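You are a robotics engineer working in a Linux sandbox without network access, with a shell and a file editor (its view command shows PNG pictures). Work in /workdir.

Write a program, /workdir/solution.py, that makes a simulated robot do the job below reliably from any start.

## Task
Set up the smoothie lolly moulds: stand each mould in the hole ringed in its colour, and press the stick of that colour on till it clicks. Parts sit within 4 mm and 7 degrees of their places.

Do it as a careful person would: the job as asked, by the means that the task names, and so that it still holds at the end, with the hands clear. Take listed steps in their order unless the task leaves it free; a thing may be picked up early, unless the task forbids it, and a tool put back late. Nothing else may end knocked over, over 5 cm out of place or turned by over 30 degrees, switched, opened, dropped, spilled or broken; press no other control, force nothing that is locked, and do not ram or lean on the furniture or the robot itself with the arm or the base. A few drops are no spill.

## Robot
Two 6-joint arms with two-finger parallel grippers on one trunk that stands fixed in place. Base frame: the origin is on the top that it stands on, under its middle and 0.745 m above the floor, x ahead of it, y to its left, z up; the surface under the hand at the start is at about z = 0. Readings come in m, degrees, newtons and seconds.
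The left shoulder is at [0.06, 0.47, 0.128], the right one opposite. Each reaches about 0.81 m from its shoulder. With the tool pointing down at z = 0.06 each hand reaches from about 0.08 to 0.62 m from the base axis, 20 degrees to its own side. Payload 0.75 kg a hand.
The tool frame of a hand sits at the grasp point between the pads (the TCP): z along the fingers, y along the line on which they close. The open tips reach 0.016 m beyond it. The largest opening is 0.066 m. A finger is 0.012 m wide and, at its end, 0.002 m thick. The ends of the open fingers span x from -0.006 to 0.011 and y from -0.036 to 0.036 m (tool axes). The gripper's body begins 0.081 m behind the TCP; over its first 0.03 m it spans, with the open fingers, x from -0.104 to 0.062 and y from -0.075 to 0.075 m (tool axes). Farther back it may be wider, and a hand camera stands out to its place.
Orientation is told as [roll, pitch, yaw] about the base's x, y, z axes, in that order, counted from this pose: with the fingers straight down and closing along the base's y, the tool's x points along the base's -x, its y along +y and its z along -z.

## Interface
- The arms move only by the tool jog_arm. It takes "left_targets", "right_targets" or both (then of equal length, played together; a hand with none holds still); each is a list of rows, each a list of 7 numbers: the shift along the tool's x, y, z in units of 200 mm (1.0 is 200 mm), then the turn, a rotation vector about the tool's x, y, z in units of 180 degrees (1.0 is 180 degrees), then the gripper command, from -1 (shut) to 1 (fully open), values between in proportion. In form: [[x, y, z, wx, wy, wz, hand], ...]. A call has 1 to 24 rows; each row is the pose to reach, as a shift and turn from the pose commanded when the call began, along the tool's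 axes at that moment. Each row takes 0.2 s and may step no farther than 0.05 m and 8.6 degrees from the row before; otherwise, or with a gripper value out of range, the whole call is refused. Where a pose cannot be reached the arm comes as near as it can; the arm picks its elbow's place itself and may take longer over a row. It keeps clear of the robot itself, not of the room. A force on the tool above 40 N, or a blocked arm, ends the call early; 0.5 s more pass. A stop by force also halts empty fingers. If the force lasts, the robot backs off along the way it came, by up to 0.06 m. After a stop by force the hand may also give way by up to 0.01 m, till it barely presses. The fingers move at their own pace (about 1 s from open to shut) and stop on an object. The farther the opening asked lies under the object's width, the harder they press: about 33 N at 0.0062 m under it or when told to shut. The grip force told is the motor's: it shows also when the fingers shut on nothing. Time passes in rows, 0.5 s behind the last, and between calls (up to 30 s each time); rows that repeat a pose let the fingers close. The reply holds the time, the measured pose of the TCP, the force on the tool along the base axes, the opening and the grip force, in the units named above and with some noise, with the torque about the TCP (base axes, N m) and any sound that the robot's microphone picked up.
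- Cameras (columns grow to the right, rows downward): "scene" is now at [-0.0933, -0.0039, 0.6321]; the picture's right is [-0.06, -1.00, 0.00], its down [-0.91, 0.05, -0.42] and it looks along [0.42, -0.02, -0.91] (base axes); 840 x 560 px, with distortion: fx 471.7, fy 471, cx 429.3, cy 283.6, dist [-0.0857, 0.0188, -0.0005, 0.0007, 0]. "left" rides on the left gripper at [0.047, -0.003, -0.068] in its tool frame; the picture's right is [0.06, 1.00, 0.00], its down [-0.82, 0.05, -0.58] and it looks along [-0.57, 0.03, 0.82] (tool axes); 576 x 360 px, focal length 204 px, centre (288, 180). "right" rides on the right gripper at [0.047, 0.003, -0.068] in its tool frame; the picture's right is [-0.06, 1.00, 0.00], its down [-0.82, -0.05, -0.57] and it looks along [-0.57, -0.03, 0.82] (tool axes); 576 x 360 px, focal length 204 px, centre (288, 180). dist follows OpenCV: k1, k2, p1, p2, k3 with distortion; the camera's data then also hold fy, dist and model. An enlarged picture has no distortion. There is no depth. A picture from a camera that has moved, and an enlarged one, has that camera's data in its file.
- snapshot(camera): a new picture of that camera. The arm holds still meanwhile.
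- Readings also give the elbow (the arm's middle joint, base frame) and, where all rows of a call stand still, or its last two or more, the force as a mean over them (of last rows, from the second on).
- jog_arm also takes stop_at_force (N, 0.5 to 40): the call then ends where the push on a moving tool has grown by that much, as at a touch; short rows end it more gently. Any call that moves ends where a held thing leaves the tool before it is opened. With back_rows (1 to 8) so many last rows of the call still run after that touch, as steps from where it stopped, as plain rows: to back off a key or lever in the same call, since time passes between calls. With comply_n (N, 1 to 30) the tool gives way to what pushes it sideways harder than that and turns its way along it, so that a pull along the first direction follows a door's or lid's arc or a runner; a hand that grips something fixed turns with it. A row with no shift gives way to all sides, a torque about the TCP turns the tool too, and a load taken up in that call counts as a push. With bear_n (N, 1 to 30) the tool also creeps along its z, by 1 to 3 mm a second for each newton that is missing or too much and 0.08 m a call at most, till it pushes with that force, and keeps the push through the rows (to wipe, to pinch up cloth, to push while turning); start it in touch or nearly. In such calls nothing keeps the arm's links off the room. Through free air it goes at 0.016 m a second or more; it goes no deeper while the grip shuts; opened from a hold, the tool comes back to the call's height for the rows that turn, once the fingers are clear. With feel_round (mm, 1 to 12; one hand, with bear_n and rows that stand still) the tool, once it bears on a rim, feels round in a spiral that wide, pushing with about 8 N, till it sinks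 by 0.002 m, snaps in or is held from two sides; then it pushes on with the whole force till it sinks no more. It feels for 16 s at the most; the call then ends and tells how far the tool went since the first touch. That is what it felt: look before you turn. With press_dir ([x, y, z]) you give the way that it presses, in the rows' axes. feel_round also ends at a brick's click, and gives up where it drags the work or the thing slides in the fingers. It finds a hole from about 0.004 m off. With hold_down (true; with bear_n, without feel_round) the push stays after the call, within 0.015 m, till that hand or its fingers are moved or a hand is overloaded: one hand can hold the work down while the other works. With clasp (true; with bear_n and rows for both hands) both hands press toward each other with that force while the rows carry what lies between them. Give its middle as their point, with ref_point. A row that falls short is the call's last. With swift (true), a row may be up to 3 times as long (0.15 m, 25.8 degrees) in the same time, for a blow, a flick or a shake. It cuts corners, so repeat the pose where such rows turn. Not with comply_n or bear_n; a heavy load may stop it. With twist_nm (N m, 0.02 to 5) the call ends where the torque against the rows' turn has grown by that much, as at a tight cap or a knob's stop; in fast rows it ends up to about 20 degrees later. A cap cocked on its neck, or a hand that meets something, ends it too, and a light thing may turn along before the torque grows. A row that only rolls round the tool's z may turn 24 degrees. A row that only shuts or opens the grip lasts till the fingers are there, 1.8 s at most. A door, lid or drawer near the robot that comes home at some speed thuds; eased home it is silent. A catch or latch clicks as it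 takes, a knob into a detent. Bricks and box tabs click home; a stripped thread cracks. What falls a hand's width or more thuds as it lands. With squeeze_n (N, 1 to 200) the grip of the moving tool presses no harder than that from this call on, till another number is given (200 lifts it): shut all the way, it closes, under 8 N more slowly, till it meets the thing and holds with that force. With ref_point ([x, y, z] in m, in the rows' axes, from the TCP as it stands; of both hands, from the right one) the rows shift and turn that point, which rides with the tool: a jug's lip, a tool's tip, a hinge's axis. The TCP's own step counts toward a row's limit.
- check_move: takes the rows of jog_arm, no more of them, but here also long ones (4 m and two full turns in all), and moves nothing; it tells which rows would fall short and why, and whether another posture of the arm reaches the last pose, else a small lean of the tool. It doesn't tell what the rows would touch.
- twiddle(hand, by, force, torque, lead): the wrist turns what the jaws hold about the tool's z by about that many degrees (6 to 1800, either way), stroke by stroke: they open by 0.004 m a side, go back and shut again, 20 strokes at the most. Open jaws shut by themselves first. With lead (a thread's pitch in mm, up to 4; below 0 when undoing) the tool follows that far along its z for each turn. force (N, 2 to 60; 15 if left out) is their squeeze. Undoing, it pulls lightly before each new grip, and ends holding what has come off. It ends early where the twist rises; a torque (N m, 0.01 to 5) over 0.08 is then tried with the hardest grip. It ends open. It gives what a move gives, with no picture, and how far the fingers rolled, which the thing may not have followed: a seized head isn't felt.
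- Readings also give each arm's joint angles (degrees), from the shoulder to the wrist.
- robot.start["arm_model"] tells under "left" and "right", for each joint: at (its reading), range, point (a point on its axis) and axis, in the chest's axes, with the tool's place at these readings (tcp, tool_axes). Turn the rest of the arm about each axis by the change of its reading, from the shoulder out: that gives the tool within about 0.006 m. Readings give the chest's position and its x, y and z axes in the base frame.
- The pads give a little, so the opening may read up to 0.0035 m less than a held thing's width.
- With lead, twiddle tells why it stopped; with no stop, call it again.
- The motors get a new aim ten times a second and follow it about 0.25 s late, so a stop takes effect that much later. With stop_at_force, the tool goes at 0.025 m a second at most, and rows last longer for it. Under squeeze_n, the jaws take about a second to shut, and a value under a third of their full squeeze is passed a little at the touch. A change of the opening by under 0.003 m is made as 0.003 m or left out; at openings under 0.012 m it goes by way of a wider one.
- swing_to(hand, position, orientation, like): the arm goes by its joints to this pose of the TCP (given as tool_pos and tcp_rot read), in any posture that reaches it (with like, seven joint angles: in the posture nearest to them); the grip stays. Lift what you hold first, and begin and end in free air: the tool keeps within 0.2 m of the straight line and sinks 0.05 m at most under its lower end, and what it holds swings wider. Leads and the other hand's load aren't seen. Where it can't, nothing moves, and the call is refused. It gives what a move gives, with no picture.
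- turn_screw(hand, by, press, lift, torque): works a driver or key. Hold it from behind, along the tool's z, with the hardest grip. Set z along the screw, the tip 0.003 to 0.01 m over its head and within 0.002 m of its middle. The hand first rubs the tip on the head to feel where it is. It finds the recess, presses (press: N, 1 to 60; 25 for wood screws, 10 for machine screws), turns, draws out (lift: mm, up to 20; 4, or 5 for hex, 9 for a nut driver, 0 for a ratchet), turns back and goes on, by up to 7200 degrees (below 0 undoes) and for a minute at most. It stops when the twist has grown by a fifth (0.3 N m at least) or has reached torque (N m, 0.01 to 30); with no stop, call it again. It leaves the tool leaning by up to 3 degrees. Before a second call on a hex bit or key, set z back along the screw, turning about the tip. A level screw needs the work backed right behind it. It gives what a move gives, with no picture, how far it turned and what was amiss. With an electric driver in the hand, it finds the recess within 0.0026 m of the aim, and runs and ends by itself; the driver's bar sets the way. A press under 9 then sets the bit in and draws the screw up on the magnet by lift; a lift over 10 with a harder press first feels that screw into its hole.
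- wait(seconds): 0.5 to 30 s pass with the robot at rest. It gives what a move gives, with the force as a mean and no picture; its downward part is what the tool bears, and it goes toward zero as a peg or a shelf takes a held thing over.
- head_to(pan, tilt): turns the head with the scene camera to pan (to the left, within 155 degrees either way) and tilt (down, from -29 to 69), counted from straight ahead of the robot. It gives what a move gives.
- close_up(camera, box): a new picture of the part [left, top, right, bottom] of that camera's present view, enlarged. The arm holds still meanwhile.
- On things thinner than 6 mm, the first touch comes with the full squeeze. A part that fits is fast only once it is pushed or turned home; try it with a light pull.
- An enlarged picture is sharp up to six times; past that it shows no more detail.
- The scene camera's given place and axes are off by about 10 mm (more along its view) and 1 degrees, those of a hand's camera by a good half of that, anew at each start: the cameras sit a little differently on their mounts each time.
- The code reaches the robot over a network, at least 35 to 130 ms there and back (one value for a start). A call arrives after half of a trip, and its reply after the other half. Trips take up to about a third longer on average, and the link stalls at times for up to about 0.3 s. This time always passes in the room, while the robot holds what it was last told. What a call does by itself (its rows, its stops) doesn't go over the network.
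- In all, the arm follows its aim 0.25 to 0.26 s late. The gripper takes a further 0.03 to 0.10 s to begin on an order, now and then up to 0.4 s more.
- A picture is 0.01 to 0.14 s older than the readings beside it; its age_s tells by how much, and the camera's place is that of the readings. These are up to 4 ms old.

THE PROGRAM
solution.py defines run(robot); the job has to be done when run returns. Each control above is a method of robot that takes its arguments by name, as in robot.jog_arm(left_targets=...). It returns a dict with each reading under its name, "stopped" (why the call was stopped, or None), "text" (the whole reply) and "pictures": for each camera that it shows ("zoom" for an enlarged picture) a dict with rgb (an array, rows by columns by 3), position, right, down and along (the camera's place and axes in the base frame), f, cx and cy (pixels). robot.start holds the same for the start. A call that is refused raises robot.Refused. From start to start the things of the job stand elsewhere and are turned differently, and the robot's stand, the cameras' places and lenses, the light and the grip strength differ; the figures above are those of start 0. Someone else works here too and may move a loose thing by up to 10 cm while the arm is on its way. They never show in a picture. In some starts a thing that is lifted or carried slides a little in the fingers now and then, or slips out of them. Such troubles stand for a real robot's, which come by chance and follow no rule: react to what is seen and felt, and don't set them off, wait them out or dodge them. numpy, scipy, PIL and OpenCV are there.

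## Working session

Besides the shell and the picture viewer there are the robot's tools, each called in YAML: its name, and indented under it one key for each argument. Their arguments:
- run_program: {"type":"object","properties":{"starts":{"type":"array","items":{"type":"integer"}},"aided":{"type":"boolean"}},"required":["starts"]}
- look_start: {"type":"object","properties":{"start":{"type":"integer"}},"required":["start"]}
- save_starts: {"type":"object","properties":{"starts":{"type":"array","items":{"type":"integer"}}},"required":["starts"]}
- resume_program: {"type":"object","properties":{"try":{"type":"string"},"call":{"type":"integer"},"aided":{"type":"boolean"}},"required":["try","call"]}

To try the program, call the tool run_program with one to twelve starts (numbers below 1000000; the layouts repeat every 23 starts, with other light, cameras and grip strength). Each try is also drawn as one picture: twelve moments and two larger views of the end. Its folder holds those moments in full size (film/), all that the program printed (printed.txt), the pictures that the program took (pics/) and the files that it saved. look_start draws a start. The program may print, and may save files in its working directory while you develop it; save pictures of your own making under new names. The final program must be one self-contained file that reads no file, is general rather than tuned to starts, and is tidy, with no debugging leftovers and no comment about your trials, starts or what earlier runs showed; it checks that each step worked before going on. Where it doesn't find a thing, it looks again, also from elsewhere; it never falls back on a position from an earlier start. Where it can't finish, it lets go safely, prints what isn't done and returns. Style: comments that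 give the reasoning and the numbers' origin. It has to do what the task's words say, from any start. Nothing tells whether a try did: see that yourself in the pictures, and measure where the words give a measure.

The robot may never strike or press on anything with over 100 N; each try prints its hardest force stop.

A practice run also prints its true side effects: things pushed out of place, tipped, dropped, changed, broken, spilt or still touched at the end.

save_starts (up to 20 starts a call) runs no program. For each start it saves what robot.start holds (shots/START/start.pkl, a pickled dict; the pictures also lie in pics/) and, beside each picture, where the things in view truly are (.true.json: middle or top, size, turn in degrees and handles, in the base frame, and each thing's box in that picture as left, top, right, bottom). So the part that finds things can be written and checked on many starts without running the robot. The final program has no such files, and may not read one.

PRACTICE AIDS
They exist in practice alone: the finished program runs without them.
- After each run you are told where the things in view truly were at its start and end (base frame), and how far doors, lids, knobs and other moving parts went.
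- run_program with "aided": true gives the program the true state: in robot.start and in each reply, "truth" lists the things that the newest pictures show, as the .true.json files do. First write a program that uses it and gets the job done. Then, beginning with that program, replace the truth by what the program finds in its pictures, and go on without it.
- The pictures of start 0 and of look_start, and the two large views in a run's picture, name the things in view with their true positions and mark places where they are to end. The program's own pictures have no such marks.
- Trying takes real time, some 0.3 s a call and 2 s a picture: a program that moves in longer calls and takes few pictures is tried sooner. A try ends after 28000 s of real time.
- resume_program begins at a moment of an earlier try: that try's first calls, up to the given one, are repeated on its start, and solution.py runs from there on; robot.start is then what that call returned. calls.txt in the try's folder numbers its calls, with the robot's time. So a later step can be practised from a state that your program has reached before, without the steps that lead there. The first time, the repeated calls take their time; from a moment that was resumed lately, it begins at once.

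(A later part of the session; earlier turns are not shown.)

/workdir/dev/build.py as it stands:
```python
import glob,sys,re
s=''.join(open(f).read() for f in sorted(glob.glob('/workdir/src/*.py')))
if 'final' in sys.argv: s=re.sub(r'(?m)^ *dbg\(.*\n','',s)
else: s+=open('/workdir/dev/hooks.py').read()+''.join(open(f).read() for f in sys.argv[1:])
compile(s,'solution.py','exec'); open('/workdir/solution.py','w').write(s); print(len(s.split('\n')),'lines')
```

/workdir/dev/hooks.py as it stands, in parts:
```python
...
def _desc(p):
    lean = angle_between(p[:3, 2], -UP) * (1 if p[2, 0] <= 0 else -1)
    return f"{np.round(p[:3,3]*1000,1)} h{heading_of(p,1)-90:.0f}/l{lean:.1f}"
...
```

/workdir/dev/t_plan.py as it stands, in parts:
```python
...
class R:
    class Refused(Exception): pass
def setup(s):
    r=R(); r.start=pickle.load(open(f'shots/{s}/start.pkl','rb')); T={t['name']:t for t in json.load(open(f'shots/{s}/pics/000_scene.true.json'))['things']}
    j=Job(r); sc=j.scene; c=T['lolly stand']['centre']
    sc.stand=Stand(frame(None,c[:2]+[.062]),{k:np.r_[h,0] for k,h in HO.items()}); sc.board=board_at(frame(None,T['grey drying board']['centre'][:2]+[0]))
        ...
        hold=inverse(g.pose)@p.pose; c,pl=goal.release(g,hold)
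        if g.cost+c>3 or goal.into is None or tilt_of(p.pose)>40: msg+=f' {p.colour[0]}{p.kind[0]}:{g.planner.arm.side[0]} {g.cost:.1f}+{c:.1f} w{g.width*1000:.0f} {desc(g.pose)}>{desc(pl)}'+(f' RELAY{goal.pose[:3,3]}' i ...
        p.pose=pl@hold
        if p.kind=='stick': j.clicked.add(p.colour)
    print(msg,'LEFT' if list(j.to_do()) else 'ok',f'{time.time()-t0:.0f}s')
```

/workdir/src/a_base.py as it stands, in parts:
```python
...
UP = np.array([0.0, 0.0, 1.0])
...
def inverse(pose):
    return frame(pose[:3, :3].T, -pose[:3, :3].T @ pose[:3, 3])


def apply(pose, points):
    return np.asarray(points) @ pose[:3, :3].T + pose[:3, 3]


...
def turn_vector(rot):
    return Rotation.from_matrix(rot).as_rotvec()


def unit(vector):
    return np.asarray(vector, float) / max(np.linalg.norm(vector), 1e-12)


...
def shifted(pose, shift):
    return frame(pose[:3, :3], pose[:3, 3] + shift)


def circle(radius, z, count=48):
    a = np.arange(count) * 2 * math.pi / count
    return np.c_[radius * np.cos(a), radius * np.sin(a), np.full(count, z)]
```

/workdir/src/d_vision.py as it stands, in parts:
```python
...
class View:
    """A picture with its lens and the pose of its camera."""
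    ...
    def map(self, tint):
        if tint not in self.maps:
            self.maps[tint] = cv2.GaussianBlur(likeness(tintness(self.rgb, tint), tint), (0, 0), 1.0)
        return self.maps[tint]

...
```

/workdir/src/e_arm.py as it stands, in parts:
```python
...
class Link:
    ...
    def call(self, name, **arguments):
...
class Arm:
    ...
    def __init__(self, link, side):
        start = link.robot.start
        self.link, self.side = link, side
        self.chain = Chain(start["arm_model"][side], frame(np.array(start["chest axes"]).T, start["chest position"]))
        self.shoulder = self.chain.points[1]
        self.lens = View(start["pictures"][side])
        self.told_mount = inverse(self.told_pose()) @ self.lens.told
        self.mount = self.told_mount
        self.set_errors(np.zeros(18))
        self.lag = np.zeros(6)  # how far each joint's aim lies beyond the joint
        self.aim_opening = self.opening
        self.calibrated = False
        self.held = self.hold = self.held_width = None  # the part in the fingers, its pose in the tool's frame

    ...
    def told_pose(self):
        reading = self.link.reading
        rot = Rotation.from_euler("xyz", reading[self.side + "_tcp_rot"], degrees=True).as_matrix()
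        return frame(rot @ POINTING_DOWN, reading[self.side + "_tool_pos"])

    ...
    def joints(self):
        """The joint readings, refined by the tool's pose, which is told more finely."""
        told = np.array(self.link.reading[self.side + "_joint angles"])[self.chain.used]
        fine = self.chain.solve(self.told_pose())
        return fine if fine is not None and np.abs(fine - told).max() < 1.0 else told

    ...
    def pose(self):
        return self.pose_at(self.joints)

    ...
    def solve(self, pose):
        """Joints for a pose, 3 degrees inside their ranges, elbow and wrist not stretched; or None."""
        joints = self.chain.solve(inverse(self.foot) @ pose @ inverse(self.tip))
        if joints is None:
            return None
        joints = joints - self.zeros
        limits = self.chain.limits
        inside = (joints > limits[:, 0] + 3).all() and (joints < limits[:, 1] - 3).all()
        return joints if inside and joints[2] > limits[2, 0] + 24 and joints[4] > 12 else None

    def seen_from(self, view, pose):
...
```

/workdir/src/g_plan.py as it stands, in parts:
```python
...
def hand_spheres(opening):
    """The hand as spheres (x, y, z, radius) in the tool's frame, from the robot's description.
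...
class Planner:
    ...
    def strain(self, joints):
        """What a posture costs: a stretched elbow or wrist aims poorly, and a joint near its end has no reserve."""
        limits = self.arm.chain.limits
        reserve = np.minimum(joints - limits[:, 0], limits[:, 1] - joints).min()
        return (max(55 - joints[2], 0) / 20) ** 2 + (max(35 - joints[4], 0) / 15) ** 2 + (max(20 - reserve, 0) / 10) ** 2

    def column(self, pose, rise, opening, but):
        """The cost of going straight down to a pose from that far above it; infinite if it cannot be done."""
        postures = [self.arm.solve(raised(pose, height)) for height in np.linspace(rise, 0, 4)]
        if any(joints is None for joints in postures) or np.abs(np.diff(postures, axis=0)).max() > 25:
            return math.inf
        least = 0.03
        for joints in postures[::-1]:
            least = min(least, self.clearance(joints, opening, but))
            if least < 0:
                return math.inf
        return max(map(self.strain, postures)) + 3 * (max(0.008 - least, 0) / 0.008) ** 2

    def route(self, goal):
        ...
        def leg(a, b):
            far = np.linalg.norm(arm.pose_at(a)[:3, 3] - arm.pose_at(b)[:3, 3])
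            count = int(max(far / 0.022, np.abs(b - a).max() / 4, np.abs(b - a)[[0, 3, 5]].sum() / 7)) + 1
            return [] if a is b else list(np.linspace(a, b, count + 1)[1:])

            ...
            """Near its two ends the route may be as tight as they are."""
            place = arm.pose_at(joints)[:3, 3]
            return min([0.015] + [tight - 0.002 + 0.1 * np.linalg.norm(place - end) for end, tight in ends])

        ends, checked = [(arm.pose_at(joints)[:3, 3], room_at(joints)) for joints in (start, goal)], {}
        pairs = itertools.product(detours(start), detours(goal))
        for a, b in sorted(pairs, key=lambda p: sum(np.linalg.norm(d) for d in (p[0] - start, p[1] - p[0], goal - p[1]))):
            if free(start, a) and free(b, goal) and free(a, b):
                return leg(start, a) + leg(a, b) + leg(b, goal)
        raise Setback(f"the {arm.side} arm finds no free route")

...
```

View /workdir/dev/t.png

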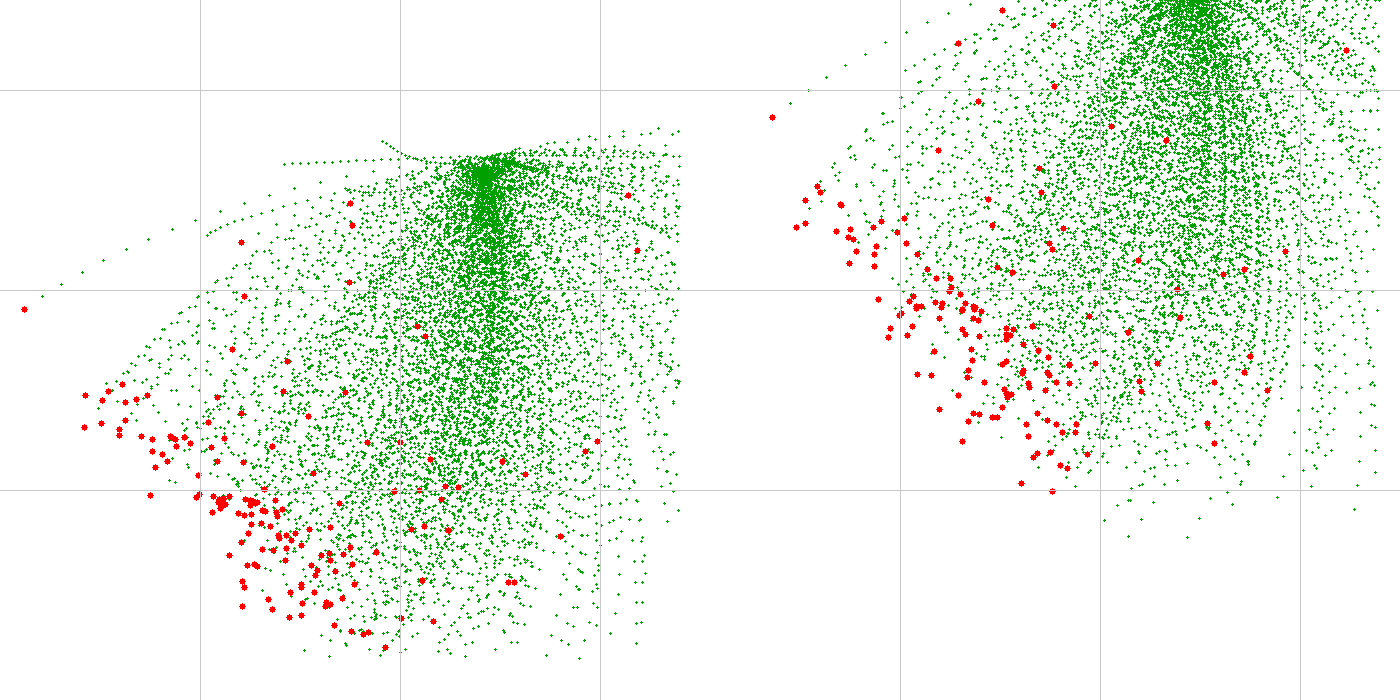

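```bash
cd /workdir && cat > dev/d9.py <<'E'
from load import *
good,bad=pickle.load(open('/tmp/gb.pkl','rb'))
bad=[b for b in bad if 'body' in b[2] and b[0][0]<76.2]
def feat(items,t,h,dx=0):
    P=np.array([b[1] for b in items]); p=P[:,:3,3]+P[:,:3,2]*t+P[:,:3,0]*dx
    return np.hypot(np.hypot(p[:,0]-.06,p[:,1]-.47),np.maximum(p[:,2]-h,0))
res=[]
for t in np.arange(0.02,-.21,-.02):
    for h in np.arange(-.05,.2,.01):
        g,b=feat(good,t,h),feat(bad,t,h); R=np.sort(g)[3]; res.append(((b<R).sum(),round(t,2),round(h,2),round(R,3)))
print(len(bad),sorted(res)[::-1][:8])
_,t,h,R=max(res); rest=[b for b,f in zip(bad,feat(bad,t,h)) if f>=R]
res=[]
for t2 in np.arange(0.02,-.21,-.02):
    for h2 in np.arange(-.05,.2,.01):
        g,b=feat(good,t2,h2),feat(rest,t2,h2); R2=np.sort(g)[3]; res.append(((b<R2).sum(),round(t2,2),round(h2,2),round(R2,3)))
print(len(rest),sorted(res)[::-1][:8])
_,t2,h2,R2=max(res)
for b,f,f1 in zip(rest,feat(rest,t2,h2),feat(rest,t,h)):
    if f>=R2: print(b[0].round(),_desc(b[1]),round(f1-R,3),round(f-R2,3))
E
python3 dev/d9.py | cut -c1-400
```

```text
130 [(np.int64(27), np.float64(-0.02), np.float64(0.02), np.float64(0.147)), (np.int64(24), np.float64(-0.04), np.float64(-0.02), np.float64(0.187)), (np.int64(23), np.float64(0.0), np.float64(0.0), np.float64(0.143)), (np.int64(23), np.float64(-0.02), np.float64(0.03), np.float64(0.14)), (np.int64(22), np.float64(-0.04), np.float64(0.06), np.float64(0.133)), (np.int64(22), np.float64(-0.04), np.f
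103 [(np.int64(13), np.float64(-0.04), np.float64(-0.02), np.float64(0.187)), (np.int64(13), np.float64(-0.06), np.float64(0.02), np.float64(0.171)), (np.int64(13), np.float64(-0.06), np.float64(0.01), np.float64(0.179)), (np.int64(13), np.float64(-0.06), np.float64(-0.01), np.float64(0.191)), (np.int64(13), np.float64(-0.06), np.float64(-0.05), np.float64(0.218)), (np.int64(12), np.float64(-0.06)Traceback (most recent call last):
  File "/workdir/dev/d9.py", line 20, in <module>
    if f>=R2: print(b[0].round(),_desc(b[1]),round(f1-R,3),round(f-R2,3))
                                 ^^^^^
NameError: name '_desc' is not defined
```

```bash
cd /workdir && sed -i 's/_desc/desc4/g; s/_STATE/STATE/g' dev/hooks.py dev/load.py && cat > dev/d9.py <<'E'
from load import *
good,bad=pickle.load(open('/tmp/gb.pkl','rb'))
bad=[b for b in bad if 'body' in b[2] and b[0][0]<76.2]
good=[g for g in good if np.hypot(*(apply(g[1],[0,0,-.1])[:2]-[.06,.47]))<.26 or np.hypot(*(g[1][:2,3]-[.06,.47]))<.22]
H=hand_spheres(.066)
def rz(items):
    p=np.array([apply(b[1],H[:,:3]) for b in items]); return (np.hypot(p[...,0]-.06,p[...,1]-.47)-H[:,3]).astype(np.float32),(p[...,2]-H[:,3]).astype(np.float32),p
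gr,gz,gp=rz(good); br,bz,bp=rz(bad); left=np.ones(len(bad),bool)
for h in np.arange(0.02,.3,.02):
    g=np.where(gz<h,gr,9).min(1); b=np.where(bz<h,br,9).min(1); R=np.sort(g)[[0,3,20]]; print(f'{h:.2f}',R*1000,[(b<r).sum() for r in R])
im=np.full((700,1400,3),255,np.uint8)
for k,(h0,h1) in enumerate(((0,.06),(.06,.13))):
    q=gp[(gz>h0)&(gz<h1)&(H[:,3]<.01)]
    x=((q[:,0]+.1)*1500).astype(int); y=((q[:,1]-.25)*1500).astype(int); m=(x>0)&(x<700)&(y>0)&(y<700); im[699-x[m],699-y[m]+700*k]=(0,160,0)
    for R in (.075,.115): cv2.circle(im,(699-330+700*k,699-240),int(R*1500),(200,0,0),1)
cv2.imwrite('dev/t.png',im)
for i,b in enumerate(bad):
    if np.where(bz[i]<.14,br[i],9).min()>.10 and np.where(bz[i]<.06,br[i],9).min()>.14: print(b[0].round(),desc4(b[1]),[round(float(np.where(bz[i]<h,br[i],9).min()),3) for h in (.06,.1,.14,.2,.3)])
E
python3 dev/d9.py | cut -c1-200 | head -60
```

```text
0.02 [124.2 135.2 151. ] [np.int64(2), np.int64(4), np.int64(6)]
0.04 [113.6 116.3 131.3] [np.int64(7), np.int64(9), np.int64(17)]
0.06 [100.7 109.3 116.8] [np.int64(7), np.int64(22), np.int64(38)]
0.08 [ 77.5  90.2 107. ] [np.int64(9), np.int64(26), np.int64(69)]
0.10 [56.8 65.3 78.6] [np.int64(4), np.int64(13), np.int64(31)]
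0.12 [41.9 45.2 59.8] [np.int64(10), np.int64(15), np.int64(37)]
0.14 [21.  27.3 42.3] [np.int64(5), np.int64(13), np.int64(28)]
0.16 [ 0.4 22.4 33.3] [np.int64(0), np.int64(15), np.int64(26)]
0.18 [-5.8 13.2 25.4] [np.int64(0), np.int64(12), np.int64(28)]
0.20 [-5.8  0.  13.9] [np.int64(0), np.int64(5), np.int64(16)]
0.22 [-5.8 -1.6  7.2] [np.int64(1), np.int64(5), np.int64(17)]
0.24 [-5.8 -3.6  4.1] [np.int64(1), np.int64(3), np.int64(15)]
0.26 [-5.8 -3.7  1.5] [np.int64(1), np.int64(3), np.int64(12)]
0.28 [-5.8 -3.7  1.3] [np.int64(1), np.int64(4), np.int64(13)]
[-68. -43. 126.  -1. 101. -10.] [103.1 582.8 223.5] h58/l-4.8 [9.0, 9.0, 9.0, 9.0, 0.057]
[-66. -30. 132.  -2.  93.  -7.] [113.  603.7 164.2] h59/l-15.2 [9.0, 9.0, 9.0, 0.127, 0.093]
[-66. -39. 140.  16.  85.  47.] [163.3 567.4 149.4] h-244/l-17.1 [9.0, 9.0, 0.101, 0.074, 0.05]
[  60.   18.   77.   37.  116. -120.] [137.7 114.3 235.6] h-190/l47.4 [9.0, 9.0, 9.0, 9.0, 0.316]
[ 38. -10. 139. -12.  85. -10.] [187.3 424.3  82. ] h-53/l-36.1 [9.0, 0.102, 0.102, 0.102, 0.102]
[-71. -25. 134.   9.  88.   4.] [139.1 602.5 136.6] h77/l-19.6 [9.0, 9.0, 0.132, 0.127, 0.104]
[-68. -44. 124.   8.  87. -18.] [153.  618.7 243.4] h49/l15.6 [9.0, 9.0, 9.0, 9.0, 0.091]
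[  74.  -21.  134.    5.   70. -114.] [104.  259.4 115.4] h-186/l5.3 [9.0, 0.178, 0.161, 0.126, 0.126]
[-67. -39. 130.   7. 100. -71.] [130.5 569.9 196.9] h-5/l13.3 [9.0, 9.0, 9.0, 0.081, 0.043]
[-65. -47. 138.   5.  91.  41.] [123.1 567.8 170.4] h-254/l-5.2 [9.0, 9.0, 9.0, 0.066, 0.039]
[-66. -29. 126.  -1.  81.  18.] [140.  662.7 181.7] h84/l2.1 [9.0, 9.0, 9.0, 0.182, 0.137]
[-68. -34. 126. -12.  92. -48.] [ 87.3 642.4 203.8] h19/l-12.1 [9.0, 9.0, 9.0, 0.132, 0.085]
[-67. -35. 120.   0.  95.  46.] [129.9 631.6 232.2] h-247/l-0.5 [9.0, 9.0, 9.0, 9.0, 0.109]
[ -48.  -61.  140.    3.  116. -137.] [ 72.4 471.5 190. ] h-91/l15.7 [9.0, 9.0, 9.0, 0.018, -0.005]
[-22.  -5. 136.  11.  90.  11.] [197.4 483.4  88.6] h37/l-41.9 [9.0, 0.105, 0.105, 0.105, 0.105]
[  59.    7.  120.   19.   94. -135.] [112.2 255.3  95.4] h-195/l44.5 [9.0, 0.181, 0.181, 0.181, 0.181]
```

```bash
cd /workdir && python3 - <<'E'
p='src/e_arm.py'; s=open(p).read()
s=s.replace('''        """Joints for a pose, 3 degrees inside their ranges, elbow and wrist not stretched; or None."""''','''        """Joints for a pose, well inside their ranges, elbow and wrist not stretched; or None."""''')
s=s.replace('''        limits = self.chain.limits
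        inside = (joints > limits[:, 0] + 3).all() and (joints < limits[:, 1] - 3).all()
        return joints if inside and joints[2] > limits[2, 0] + 24 and joints[4] > 12 else None
''','''        return joints if (joints > self.limits[:, 0]).all() and (joints < self.limits[:, 1]).all() else None

    def permits(self, path):
        """Whether the robot's own guard against self-collision lets the arm through these postures."""
        base, rows, before = inverse(self.told_pose()), [], np.zeros(3)
        for index in np.unique(np.linspace(0, len(path) - 1, 24).astype(int)):
            step = base @ self.chain.pose(path[index])
            spin = turn_vector(step[:3, :3])
            # Past half a turn, the rotation vector has to go on the way it began.
            before = min((spin, spin - 2 * math.pi * unit(spin)), key=lambda vector: np.linalg.norm(vector - before))
            rows.append(np.r_[step[:3, 3] / 0.2, before / math.pi, 1].tolist())
        return "fall short" not in self.link.call("check_move", **{self.side + "_targets": rows})["text"]
''')
s=s.replace('''        self.lens = View(''','''        self.limits = self.chain.limits + [3, -3]
        self.limits[0] = -60, 74  # check_move: beyond -65 and 76 degrees the waist meets the arm's foot
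        self.limits[[2, 4], 0] = 26, 12  # a straight elbow or wrist cannot steer
        self.lens = View(''')
open(p,'w').write(s)
p='src/g_plan.py'; s=open(p).read()
s=s.replace('''        limits = self.arm.chain.limits
        reserve = np.minimum(joints - limits[:, 0], limits[:, 1] - joints).min()
        return (max(55 - joints[2], 0) / 20) ** 2 + (max(35 - joints[4], 0) / 15) ** 2 + (max(20 - reserve, 0) / 10) ** 2
''','''        reserve = np.minimum(joints - self.arm.limits[:, 0], self.arm.limits[:, 1] - joints)
        return (np.maximum(1 - reserve / [5, 15, 30, 15, 25, 20], 0) ** 2).sum() * 2.5

    def near_foot(self, joints):
        """Here the robot keeps more room to itself than its shape suggests, so it has to be asked."""
        points = apply(self.arm.chain.pose(joints), [[0, 0, 0], [0, 0, -0.1]]) - self.arm.shoulder
        return points[0, 2] < 0.1 and np.hypot(points[:, 0], points[:, 1]).min() < 0.225
''')
s=s.replace('''        return max(map(self.strain, postures))''','''        if self.near_foot(postures[-1]):
            nearer = self.arm.solve(shifted(pose, 0.006 * unit(self.arm.shoulder * [1, 1, 0] - pose[:3, 3]) - 0.003 * UP))
            if nearer is None or not self.arm.permits([*np.linspace(self.arm.joints, postures[0], 19)[1:], *postures, nearer]):
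                return math.inf
        return max(map(self.strain, postures))''')
s=s.replace('''                return leg(start, a) + leg(a, b) + leg(b, goal)
''','''                path = leg(start, a) + leg(a, b) + leg(b, goal)
                if not any(map(self.near_foot, path)) or arm.permits(path):
                    return path
''')
open(p,'w').write(s)
p='dev/t_plan.py'; s=open(p).read()
s=s.replace("    class Refused(Exception): pass\n","    class Refused(Exception): pass\n    n=0\n    def check_move(s,**k): R.n+=1; return dict(text='ok')\n")
s=s.replace("f'{time.time()-t0:.0f}s')","f'{time.time()-t0:.0f}s',R.n); R.n=0")
s=s.replace("if g.cost+c>3 or","if g.cost+c>4 or")
open(p,'w').write(s)
E
cat > dev/all_plan.sh <<'E'
cd /workdir; python3 dev/t_plan.py $(seq 0 2 22) > /tmp/a.txt 2>&1 & python3 dev/t_plan.py $(seq 1 2 22) > /tmp/b.txt 2>&1; wait; sort -n /tmp/a.txt /tmp/b.txt | sed 's/views \[7, 7\]//'
E
bash dev/all_plan.sh; python3 dev/build.py
```

```text
0 st[0.2 0. ] : rs:r 2.9+3.8 w11 h78/l36>h90/l36; os:r 1.6+2.5 w11 h-259/l24>h-270/l24; ok 2s 18
1 st[0.2 0.1] : gs:r 2.9+1.2 w11 h87/l36>h90/l36; NO-red-stick os:r 3.2+2.9 w11 h-259/l36>h-270/l36; NO-red-stick NO-red-stick LEFT 2s 15
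2 st[0.2 0. ] : pm:l 0.5+1.5 w42 h78/l-35>h-135/l49; rs:r 2.9+3.7 w11 h78/l36>h90/l36; os:r 1.6+2.5 w11 h-259/l24>h-270/l24; ok 2s 12
3 st[0.2 0. ] : rs:r 2.9+3.8 w11 h78/l36>h90/l36; os:r 1.6+2.6 w11 h-259/l24>h-270/l24; ok 2s 15
4 st[ 0.2 -0. ] : om:l 0.4+0.2 w42 h-74/l0>h-119/l0 RELAY[0.2 0.2 0. ]; om:l 1.5+1.5 w42 h61/l-45>h-90/l39; rs:r 1.3+3.3 w11 h78/l24>h90/l24; ok 15s 34
5 st[0.2 0. ] : rs:r 2.9+3.8 w11 h78/l36>h90/l36; os:r 1.6+2.6 w11 h-259/l24>h-270/l24; ok 1s 26
6 st[0.2 0. ] : rs:r 2.9+3.7 w11 h78/l36>h90/l36; os:r 1.6+2.5 w11 h-259/l24>h-270/l24; ok 1s 13
7 st[0.2 0. ] : om:l 1.2+0.6 w35 h-85/l-15>h-130/l-15 RELAY[0.2 0.3 0. ]; om:l 2.1+0.7 w42 h-130/l45>h0/l-39; rs:r 2.9+3.8 w11 h78/l36>h90/l36; os:r 1.6+2.6 w11 h-259/l24>h-270/l24; ok 20s 92
8 st[0.3 0.1] : gm:l 0.7+1.9 w42 h-260/l-35>h-120/l50; gs:r 2.9+3.0 w11 h87/l36>h90/l36; ok 2s 11
9 st[ 0.3 -0. ] : ok 1s 5
10 st[ 0.3 -0. ] : bm:l 1.7+0.4 w42 h2/l-30>h47/l-30 RELAY[0.2 0.4 0. ]; bm:l 1.0+1.4 w42 h-133/l-35>h-135/l49; ok 9s 105
11 st[ 0.3 -0.1] : pm:l 0.0+0.1 w42 h-45/l0>h-60/l0 RELAY[0.4 0.  0.1]; ok 2s 14
12 st[ 0.3 -0.1] : pm:l 0.9+0.7 w42 h80/l-35>h-90/l50; ok 2s 8
13 st[ 0.3 -0. ] : gm:l 1.1+1.5 w42 h-258/l-35>h-150/l49; ok 2s 7
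14 st[ 0.2 -0. ] : rs:r 1.3+3.3 w11 h78/l24>h90/l24; ok 2s 19
15 st[ 0.2 -0. ] : om:l 0.9+0.4 w42 h-85/l-15>h-130/l-15 RELAY[0.2 0.2 0. ]; om:l 2.1+0.9 w42 h-130/l45>h15/l-39; rs:r 1.3+3.3 w11 h78/l24>h90/l24; ok 20s 32
16 st[0.2 0. ] : bm:l 1.6+0.3 w35 h1/l-30>h46/l-30 RELAY[0.3 0.4 0. ]; bm:l 1.0+1.8 w42 h-134/l-35>h-120/l49; om:l 2.2+0.7 w31 h-98/l-15>h-143/l-15 RELAY[0.3 0.3 0. ]; om:l 0.6+1.7 w42 h37/l-45>h-90/l40; rs:r 2.9+3.8 w11 h78/l36>h90/l36; os:r 1.6+2.6 w11 h-259/l24>h-270/l24; ok 103s 1412
17 st[0.3 0.1] : gs:r 2.9+2.9 w11 h87/l36>h90/l36; ok 1s 15
18 st[0.2 0.1] : pm:l 2.9+0.7 w31 h-26/l15>h-26/l15 RELAY[0.4 0.5 0. ]; pm:l 0.2+1.5 w42 h-26/l-35>h-150/l49; om:l 1.6+0.9 w31 h-84/l0>h-174/l-0 RELAY[0.2 0.3 0. ]; om:l 2.0+0.5 w42 h-174/l45>h0/l-40; gs:r 2.9+1.2 w11 h87/l36>h90/l36; NO-red-stick os:r 3.2+2.9 w11 h-259/l36>h-270/l36; NO-red-stick NO-red-stick LEFT 13s 52
19 st[ 0.3 -0.1] : ok 1s 8
20 st[0.2 0. ] : rs:r 2.9+3.8 w11 h78/l36>h90/l36; os:r 1.6+2.5 w11 h-259/l24>h-270/l24; ok 1s 7
21 st[ 0.2 -0. ] : rs:r 1.3+3.3 w11 h78/l24>h90/l24; ok 1s 13
22 st[ 0.2 -0. ] : NO-blue-mould gm:l 2.5+0.6 w42 h-75/l45>h15/l-39; NO-blue-mould NO-blue-mould bm:l 2.5+0.9 w31 h-10/l-30>h80/l-30 RELAY[0.2 0.4 0. ]; bm:l 0.5+3.2 w42 h-100/l-35>h-120/l49; rs:r 1.3+3.3 w11 h78/l24>h90/l24; ok 85s 1495
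1629 lines
```

run_program:
  starts: [0]
  aided: true

```text
start 0: the program ran to its end; ended at 879 s after 782 calls; force stops 0; side effects: none; picture: runs/009_start0/film.png
truly, at the start (base frame, m): red lolly mould middle [0.281, 0.194, 0.055], turned 122.0 degrees; orange lolly mould middle [0.097, 0.244, 0.043], turned -5.0 degrees; yellow lolly mould middle [0.34, -0.022, 0.055], turned -28.0 degrees; green lolly mould middle [0.402, 0.276, 0.043], turned 2.0 degrees; blue lolly mould middle [0.199, 0.234, 0.055], turned 123.0 degrees; purple lolly mould middle [0.288, 0.347, 0.043], turned -69.0 degrees; red lolly stick middle [0.246, -0.235, 0.076], turned -102.0 degrees; orange lolly stick middle [0.321, -0.235, 0.076], turned -79.0 degrees; yellow lolly stick middle [0.171, -0.155, 0.076], turned -86.0 degrees; green lolly stick middle [0.171, -0.235, 0.076], turned -93.0 degrees; blue lolly stick middle [0.246, -0.155, 0.076], turned -100.0 degrees; purple lolly stick middle [0.321, -0.155, 0.076], turned -77.0 degrees; lolly stand middle [0.226, 0.02, 0.037], turned -90.0 degrees; grey drying board middle [0.246, 0.02, 0.039], turned -90.0 degrees; lolly leaflet middle [0.514, -0.007, 0.133], turned -90.0 degrees; green towel middle [0.311, -0.518, 0.021], its own corners [[0.351, -0.607, 0.001], [0.276, -0.605, 0.004], [0.221, -0.576, 0.003], [0.349, -0.442, 0.002]], 21% lying open
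truly, at the end (base frame, m): red lolly mould middle [0.281, 0.194, 0.055], turned 122.0 degrees; orange lolly mould middle [0.097, 0.244, 0.043], turned -5.0 degrees; yellow lolly mould middle [0.34, -0.022, 0.055], turned -28.0 degrees; green lolly mould middle [0.402, 0.276, 0.043], turned 2.0 degrees; blue lolly mould middle [0.199, 0.234, 0.055], turned 123.0 degrees; purple lolly mould middle [0.261, -0.049, 0.061], turned -105.0 degrees; red lolly stick middle [0.246, -0.235, 0.076], turned -102.0 degrees; orange lolly stick middle [0.321, -0.235, 0.076], turned -79.0 degrees; yellow lolly stick middle [0.171, -0.155, 0.076], turned -86.0 degrees; green lolly stick middle [0.171, -0.235, 0.076], turned -93.0 degrees; blue lolly stick middle [0.246, -0.155, 0.076], turned -100.0 degrees; purple lolly stick middle [0.321, -0.155, 0.076], turned -77.0 degrees; green towel middle [0.311, -0.518, 0.021], its own corners [[0.351, -0.607, 0.001], [0.276, -0.605, 0.004], [0.221, -0.576, 0.003], [0.349, -0.442, 0.002]], 21% lying open
```

```bash
cd /workdir && ls && ls runs && head -60 runs/009_start0/dbg.txt && wc -l src/*.py
```

```text
dev
pics
runs
shots
solution.py
src
start0
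003_start2
004_start0
005_start5
006_start0
007_start0
008_start0
009_start0
[26 p17] sight left q1.00 n181 q1.00 n181 d[7.7 3.8 1.5] tilt0.0
[29 p18] sight left q1.00 n145 q1.00 n145 d[2.  0.7 0.7] tilt0.0
[31 p19] sight left q0.96 n147 q0.97 n148 d[-0.1 -0.8  0.7] tilt0.0
[33 p20] sight left q1.00 n167 q1.00 n166 d[-0.3  0.2 -0.3] tilt0.0
[35 p21] sight left q0.99 n136 q0.99 n136 d[ 0.   0.5 -0.1] tilt0.0
[37 p22] sight left q0.94 n166 q0.94 n166 d[ 0.6  0.1 -0.6] tilt0.0
[39 p23] sight left q0.85 n154 q0.85 n154 d[-0.6  0.2  0.4] tilt0.0
[39 p23] calibrated left [0.7 0.5 0.4 0.2 0.3 0.4 0.4] [ 0.2 -0.  -0.4 -0.8  0.4  0.   0.2  0.2 -0.   4.5  2.2  1.1  0.2 -0.  -0.   0.6 -0.1 -0.3] [-2.2  1.6  7.8]
[46 p23] carry purple-mould left 0.2313 [295.7 348.   80.9] h-30/l12.0
[48 p24] spot purple-mould q0.82 n129 d[-0.1  0.9  0.6] tilt0.5 TRUE-err[-0.   0.4  0.9] t0
[50 p25] spot purple-mould q0.69 n132 d[-0.3 -0.   0.6] tilt0.2 TRUE-err[-0.6  0.5  1.5] t0
[51 p25] at grasp [ 0.  -0.8 -0.3]
[52 p25] gripped 0.0369 17.7
[54 p26] hold purple-mould q0.59 n96 d[ 1.5 -1.5 -2. ] tilt2.3 TRUE-err[ 2.2 -1.3 -0.5] t0 [-0.7 -0.1 -4.1] h-29/l-8.7
[56 p27] hold purple-mould q0.59 n99 d[-0.5  1.6  1.7] tilt3.3 TRUE-err[ 1.  -0.2 -0.1] t3 [ 0.7 -0.1 -6. ] h-29/l-10.9
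[56 p27] goal stand q1.00 n121 d[ 0.4  0.1 -0.1] tilt0.1
[58 p27] over goal [ 0.6 -0.2 -0.9]
[60 p28] hold purple-mould q0.85 n107 d[ 0.2 -0.7 -0.7] tilt0.9 TRUE-err[ 1.5 -1.5 -0.3] t1 [ 0.1 -0.1 -5.2] h-29/l-10.0
[60 p28] goal stand q1.00 n147 d[0.5 0.2 0.2] tilt0.1
[65 p28] set down [-0.2  0.6 -1.2]
[68 p29] spot purple-mould q0.91 n139 d[-0.4  0.4  4.1] tilt0.3 TRUE-err[ 0.4 -0.1  0.6] t0
[72 p30] sight right q0.92 n214 q1.00 n209 d[-11.7  18.8   9.7] tilt0.1
[75 p31] sight right q0.85 n133 q0.95 n126 d[ 2.  -0.3 -1.4] tilt0.0
[77 p32] sight right q0.88 n169 q1.00 n163 d[-0.3  0.4  0.4] tilt0.0
[79 p33] sight right q0.82 n114 q1.00 n106 d[ 1.1 -1.3 -2.6] tilt0.0
[81 p34] sight right q0.85 n158 q1.00 n156 d[-0.2  0.1 -0.3] tilt0.0
[83 p35] sight right q0.89 n128 q0.99 n125 d[-0.5 -0.2 -0.3] tilt0.0
[85 p36] sight right q0.90 n140 q1.00 n137 d[-0.1  0.1 -0.5] tilt0.0
[85 p36] calibrated right [0.5 0.3 0.5 0.5 0.5 0.3 0.4] [-1.  -0.8 -0.5  3.3 -2.3 -2.2 -0.2  0.7 -0.1 -6.7 -0.3  0.3 -0.   0.2 -0.   0.8  0.2 -0.2] [-9.5  6.   3.1]
[85 p36] carry purple-mould right 0.006778 [266.7 -42.9  98.6] h60/l0.0
[87 p37] spot purple-mould q0.86 n114 d[-0.3  0.2  0.2] tilt0.3 TRUE-err[-0.1  0.1  0.8] t0
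[89 p38] spot purple-mould q0.90 n142 d[-0.2 -0.5 -0.1] tilt0.5 TRUE-err[-0.3 -0.5  0.7] t0
[96 p38] at grasp [-0.6 -0.2 -0.1]
[97 p38] gripped 0.0372 18.3
[99 p39] hold purple-mould q0.83 n134 d[-0.8  0.7 -0.1] tilt0.8 TRUE-err[-0.4 -0.5  0.3] t1 [ 2.4 -0.1 -6.5] h-256/l0.7
[101 p40] hold purple-mould q0.83 n135 d[-0.1  0.1 -0. ] tilt0.3 TRUE-err[-0.9 -0.1  0.4] t1 [ 2.3  0.  -6.5] h-256/l0.7
[101 p40] goal stand q1.00 n117 d[-0.1  0.1 -0. ] tilt0.0
[103 p40] over goal [0.3 0.4 0.7]
[105 p41] hold purple-mould q0.86 n118 d[ 0.5  0.5 -1.3] tilt1.4 TRUE-err[ 0.6  1.2 -0.4] t0 [ 1.7 -0.2 -5.3] h-256/l1.3
[105 p41] goal stand q1.00 n143 d[-0.2 -0.3 -0.1] tilt0.0
[113 p41] set down [-0.4 -0.7 -0.1]
[116 p42] spot purple-mould q0.90 n141 d[-0.7 -0.2  5.4] tilt0.2 TRUE-err[-0.5  0.2  0.4] t0
[116 p42] carry purple-mould right 0.006854 [266.  -42.7  98.4] h60/l0.0
[118 p43] spot purple-mould q0.86 n109 d[ 0.2 -0.1  0.4] tilt0.3 TRUE-err[-0.4  0.1  0.8] t0
[120 p44] spot purple-mould q0.92 n143 d[-0.2 -0.2 -0.1] tilt0.4 TRUE-err[-0.6 -0.3  0.7] t0
[122 p44] at grasp [-0.3 -0.7  1. ]
[123 p44] gripped 0.0366 18.7
[125 p45] hold purple-mould q0.82 n131 d[ 0.4 -0.5 -0.1] tilt0.3 TRUE-err[-0.9 -0.1 -0.4] t1 [ 1.9 -0.1 -8.6] h-255/l-1.0
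[127 p46] hold purple-mould q0.82 n131 d[ 0. -0. -0.] tilt0.4 TRUE-err[-0.6 -0.6  0.6] t1 [ 1.9 -0.1 -8.6] h-255/l-1.1
[127 p46] goal stand q1.00 n119 d[-0.3 -0.2 -0.3] tilt0.0
[128 p46] over goal [ 0.3 -0.7 -0.3]
[130 p47] hold purple-mould q0.88 n120 d[ 0.4  0.4 -1.3] tilt2.4 TRUE-err[ 0.7  1.9 -0.9] t1 [ 1.3 -0.3 -7.2] h-255/l-3.7
[130 p47] goal stand q1.00 n142 d[-0.2 -0.1  0. ] tilt0.1
[137 p47] set down [-0.3 -0.3 -1.2]
[140 p48] spot purple-mould q0.92 n145 d[-0.3  0.2  4. ] tilt0.2 TRUE-err[-0.1  0.3  0.4] t0
[140 p48] carry purple-mould right 0.006835 [266.2 -42.6  98.4] h60/l0.0
[142 p49] spot purple-mould q0.85 n112 d[-0.1 -0.2  0.1] tilt0.2 TRUE-err[-0.4  0.   0.5] t0
[144 p50] spot purple-mould q0.90 n141 d[ 0.3 -0.1  0.4] tilt0.4 TRUE-err[-0.2 -0.2  0.9] t0
[145 p50] at grasp [ 0.2  0.3 -1. ]
[146 p50] gripped 0.0372 18.3
   68 src/a_base.py
  195 src/b_things.py
   66 src/c_kin.py
  263 src/d_vision.py
  246 src/e_arm.py
  238 src/f_scene.py
  226 src/g_plan.py
  267 src/h_job.py
 1569 total
```

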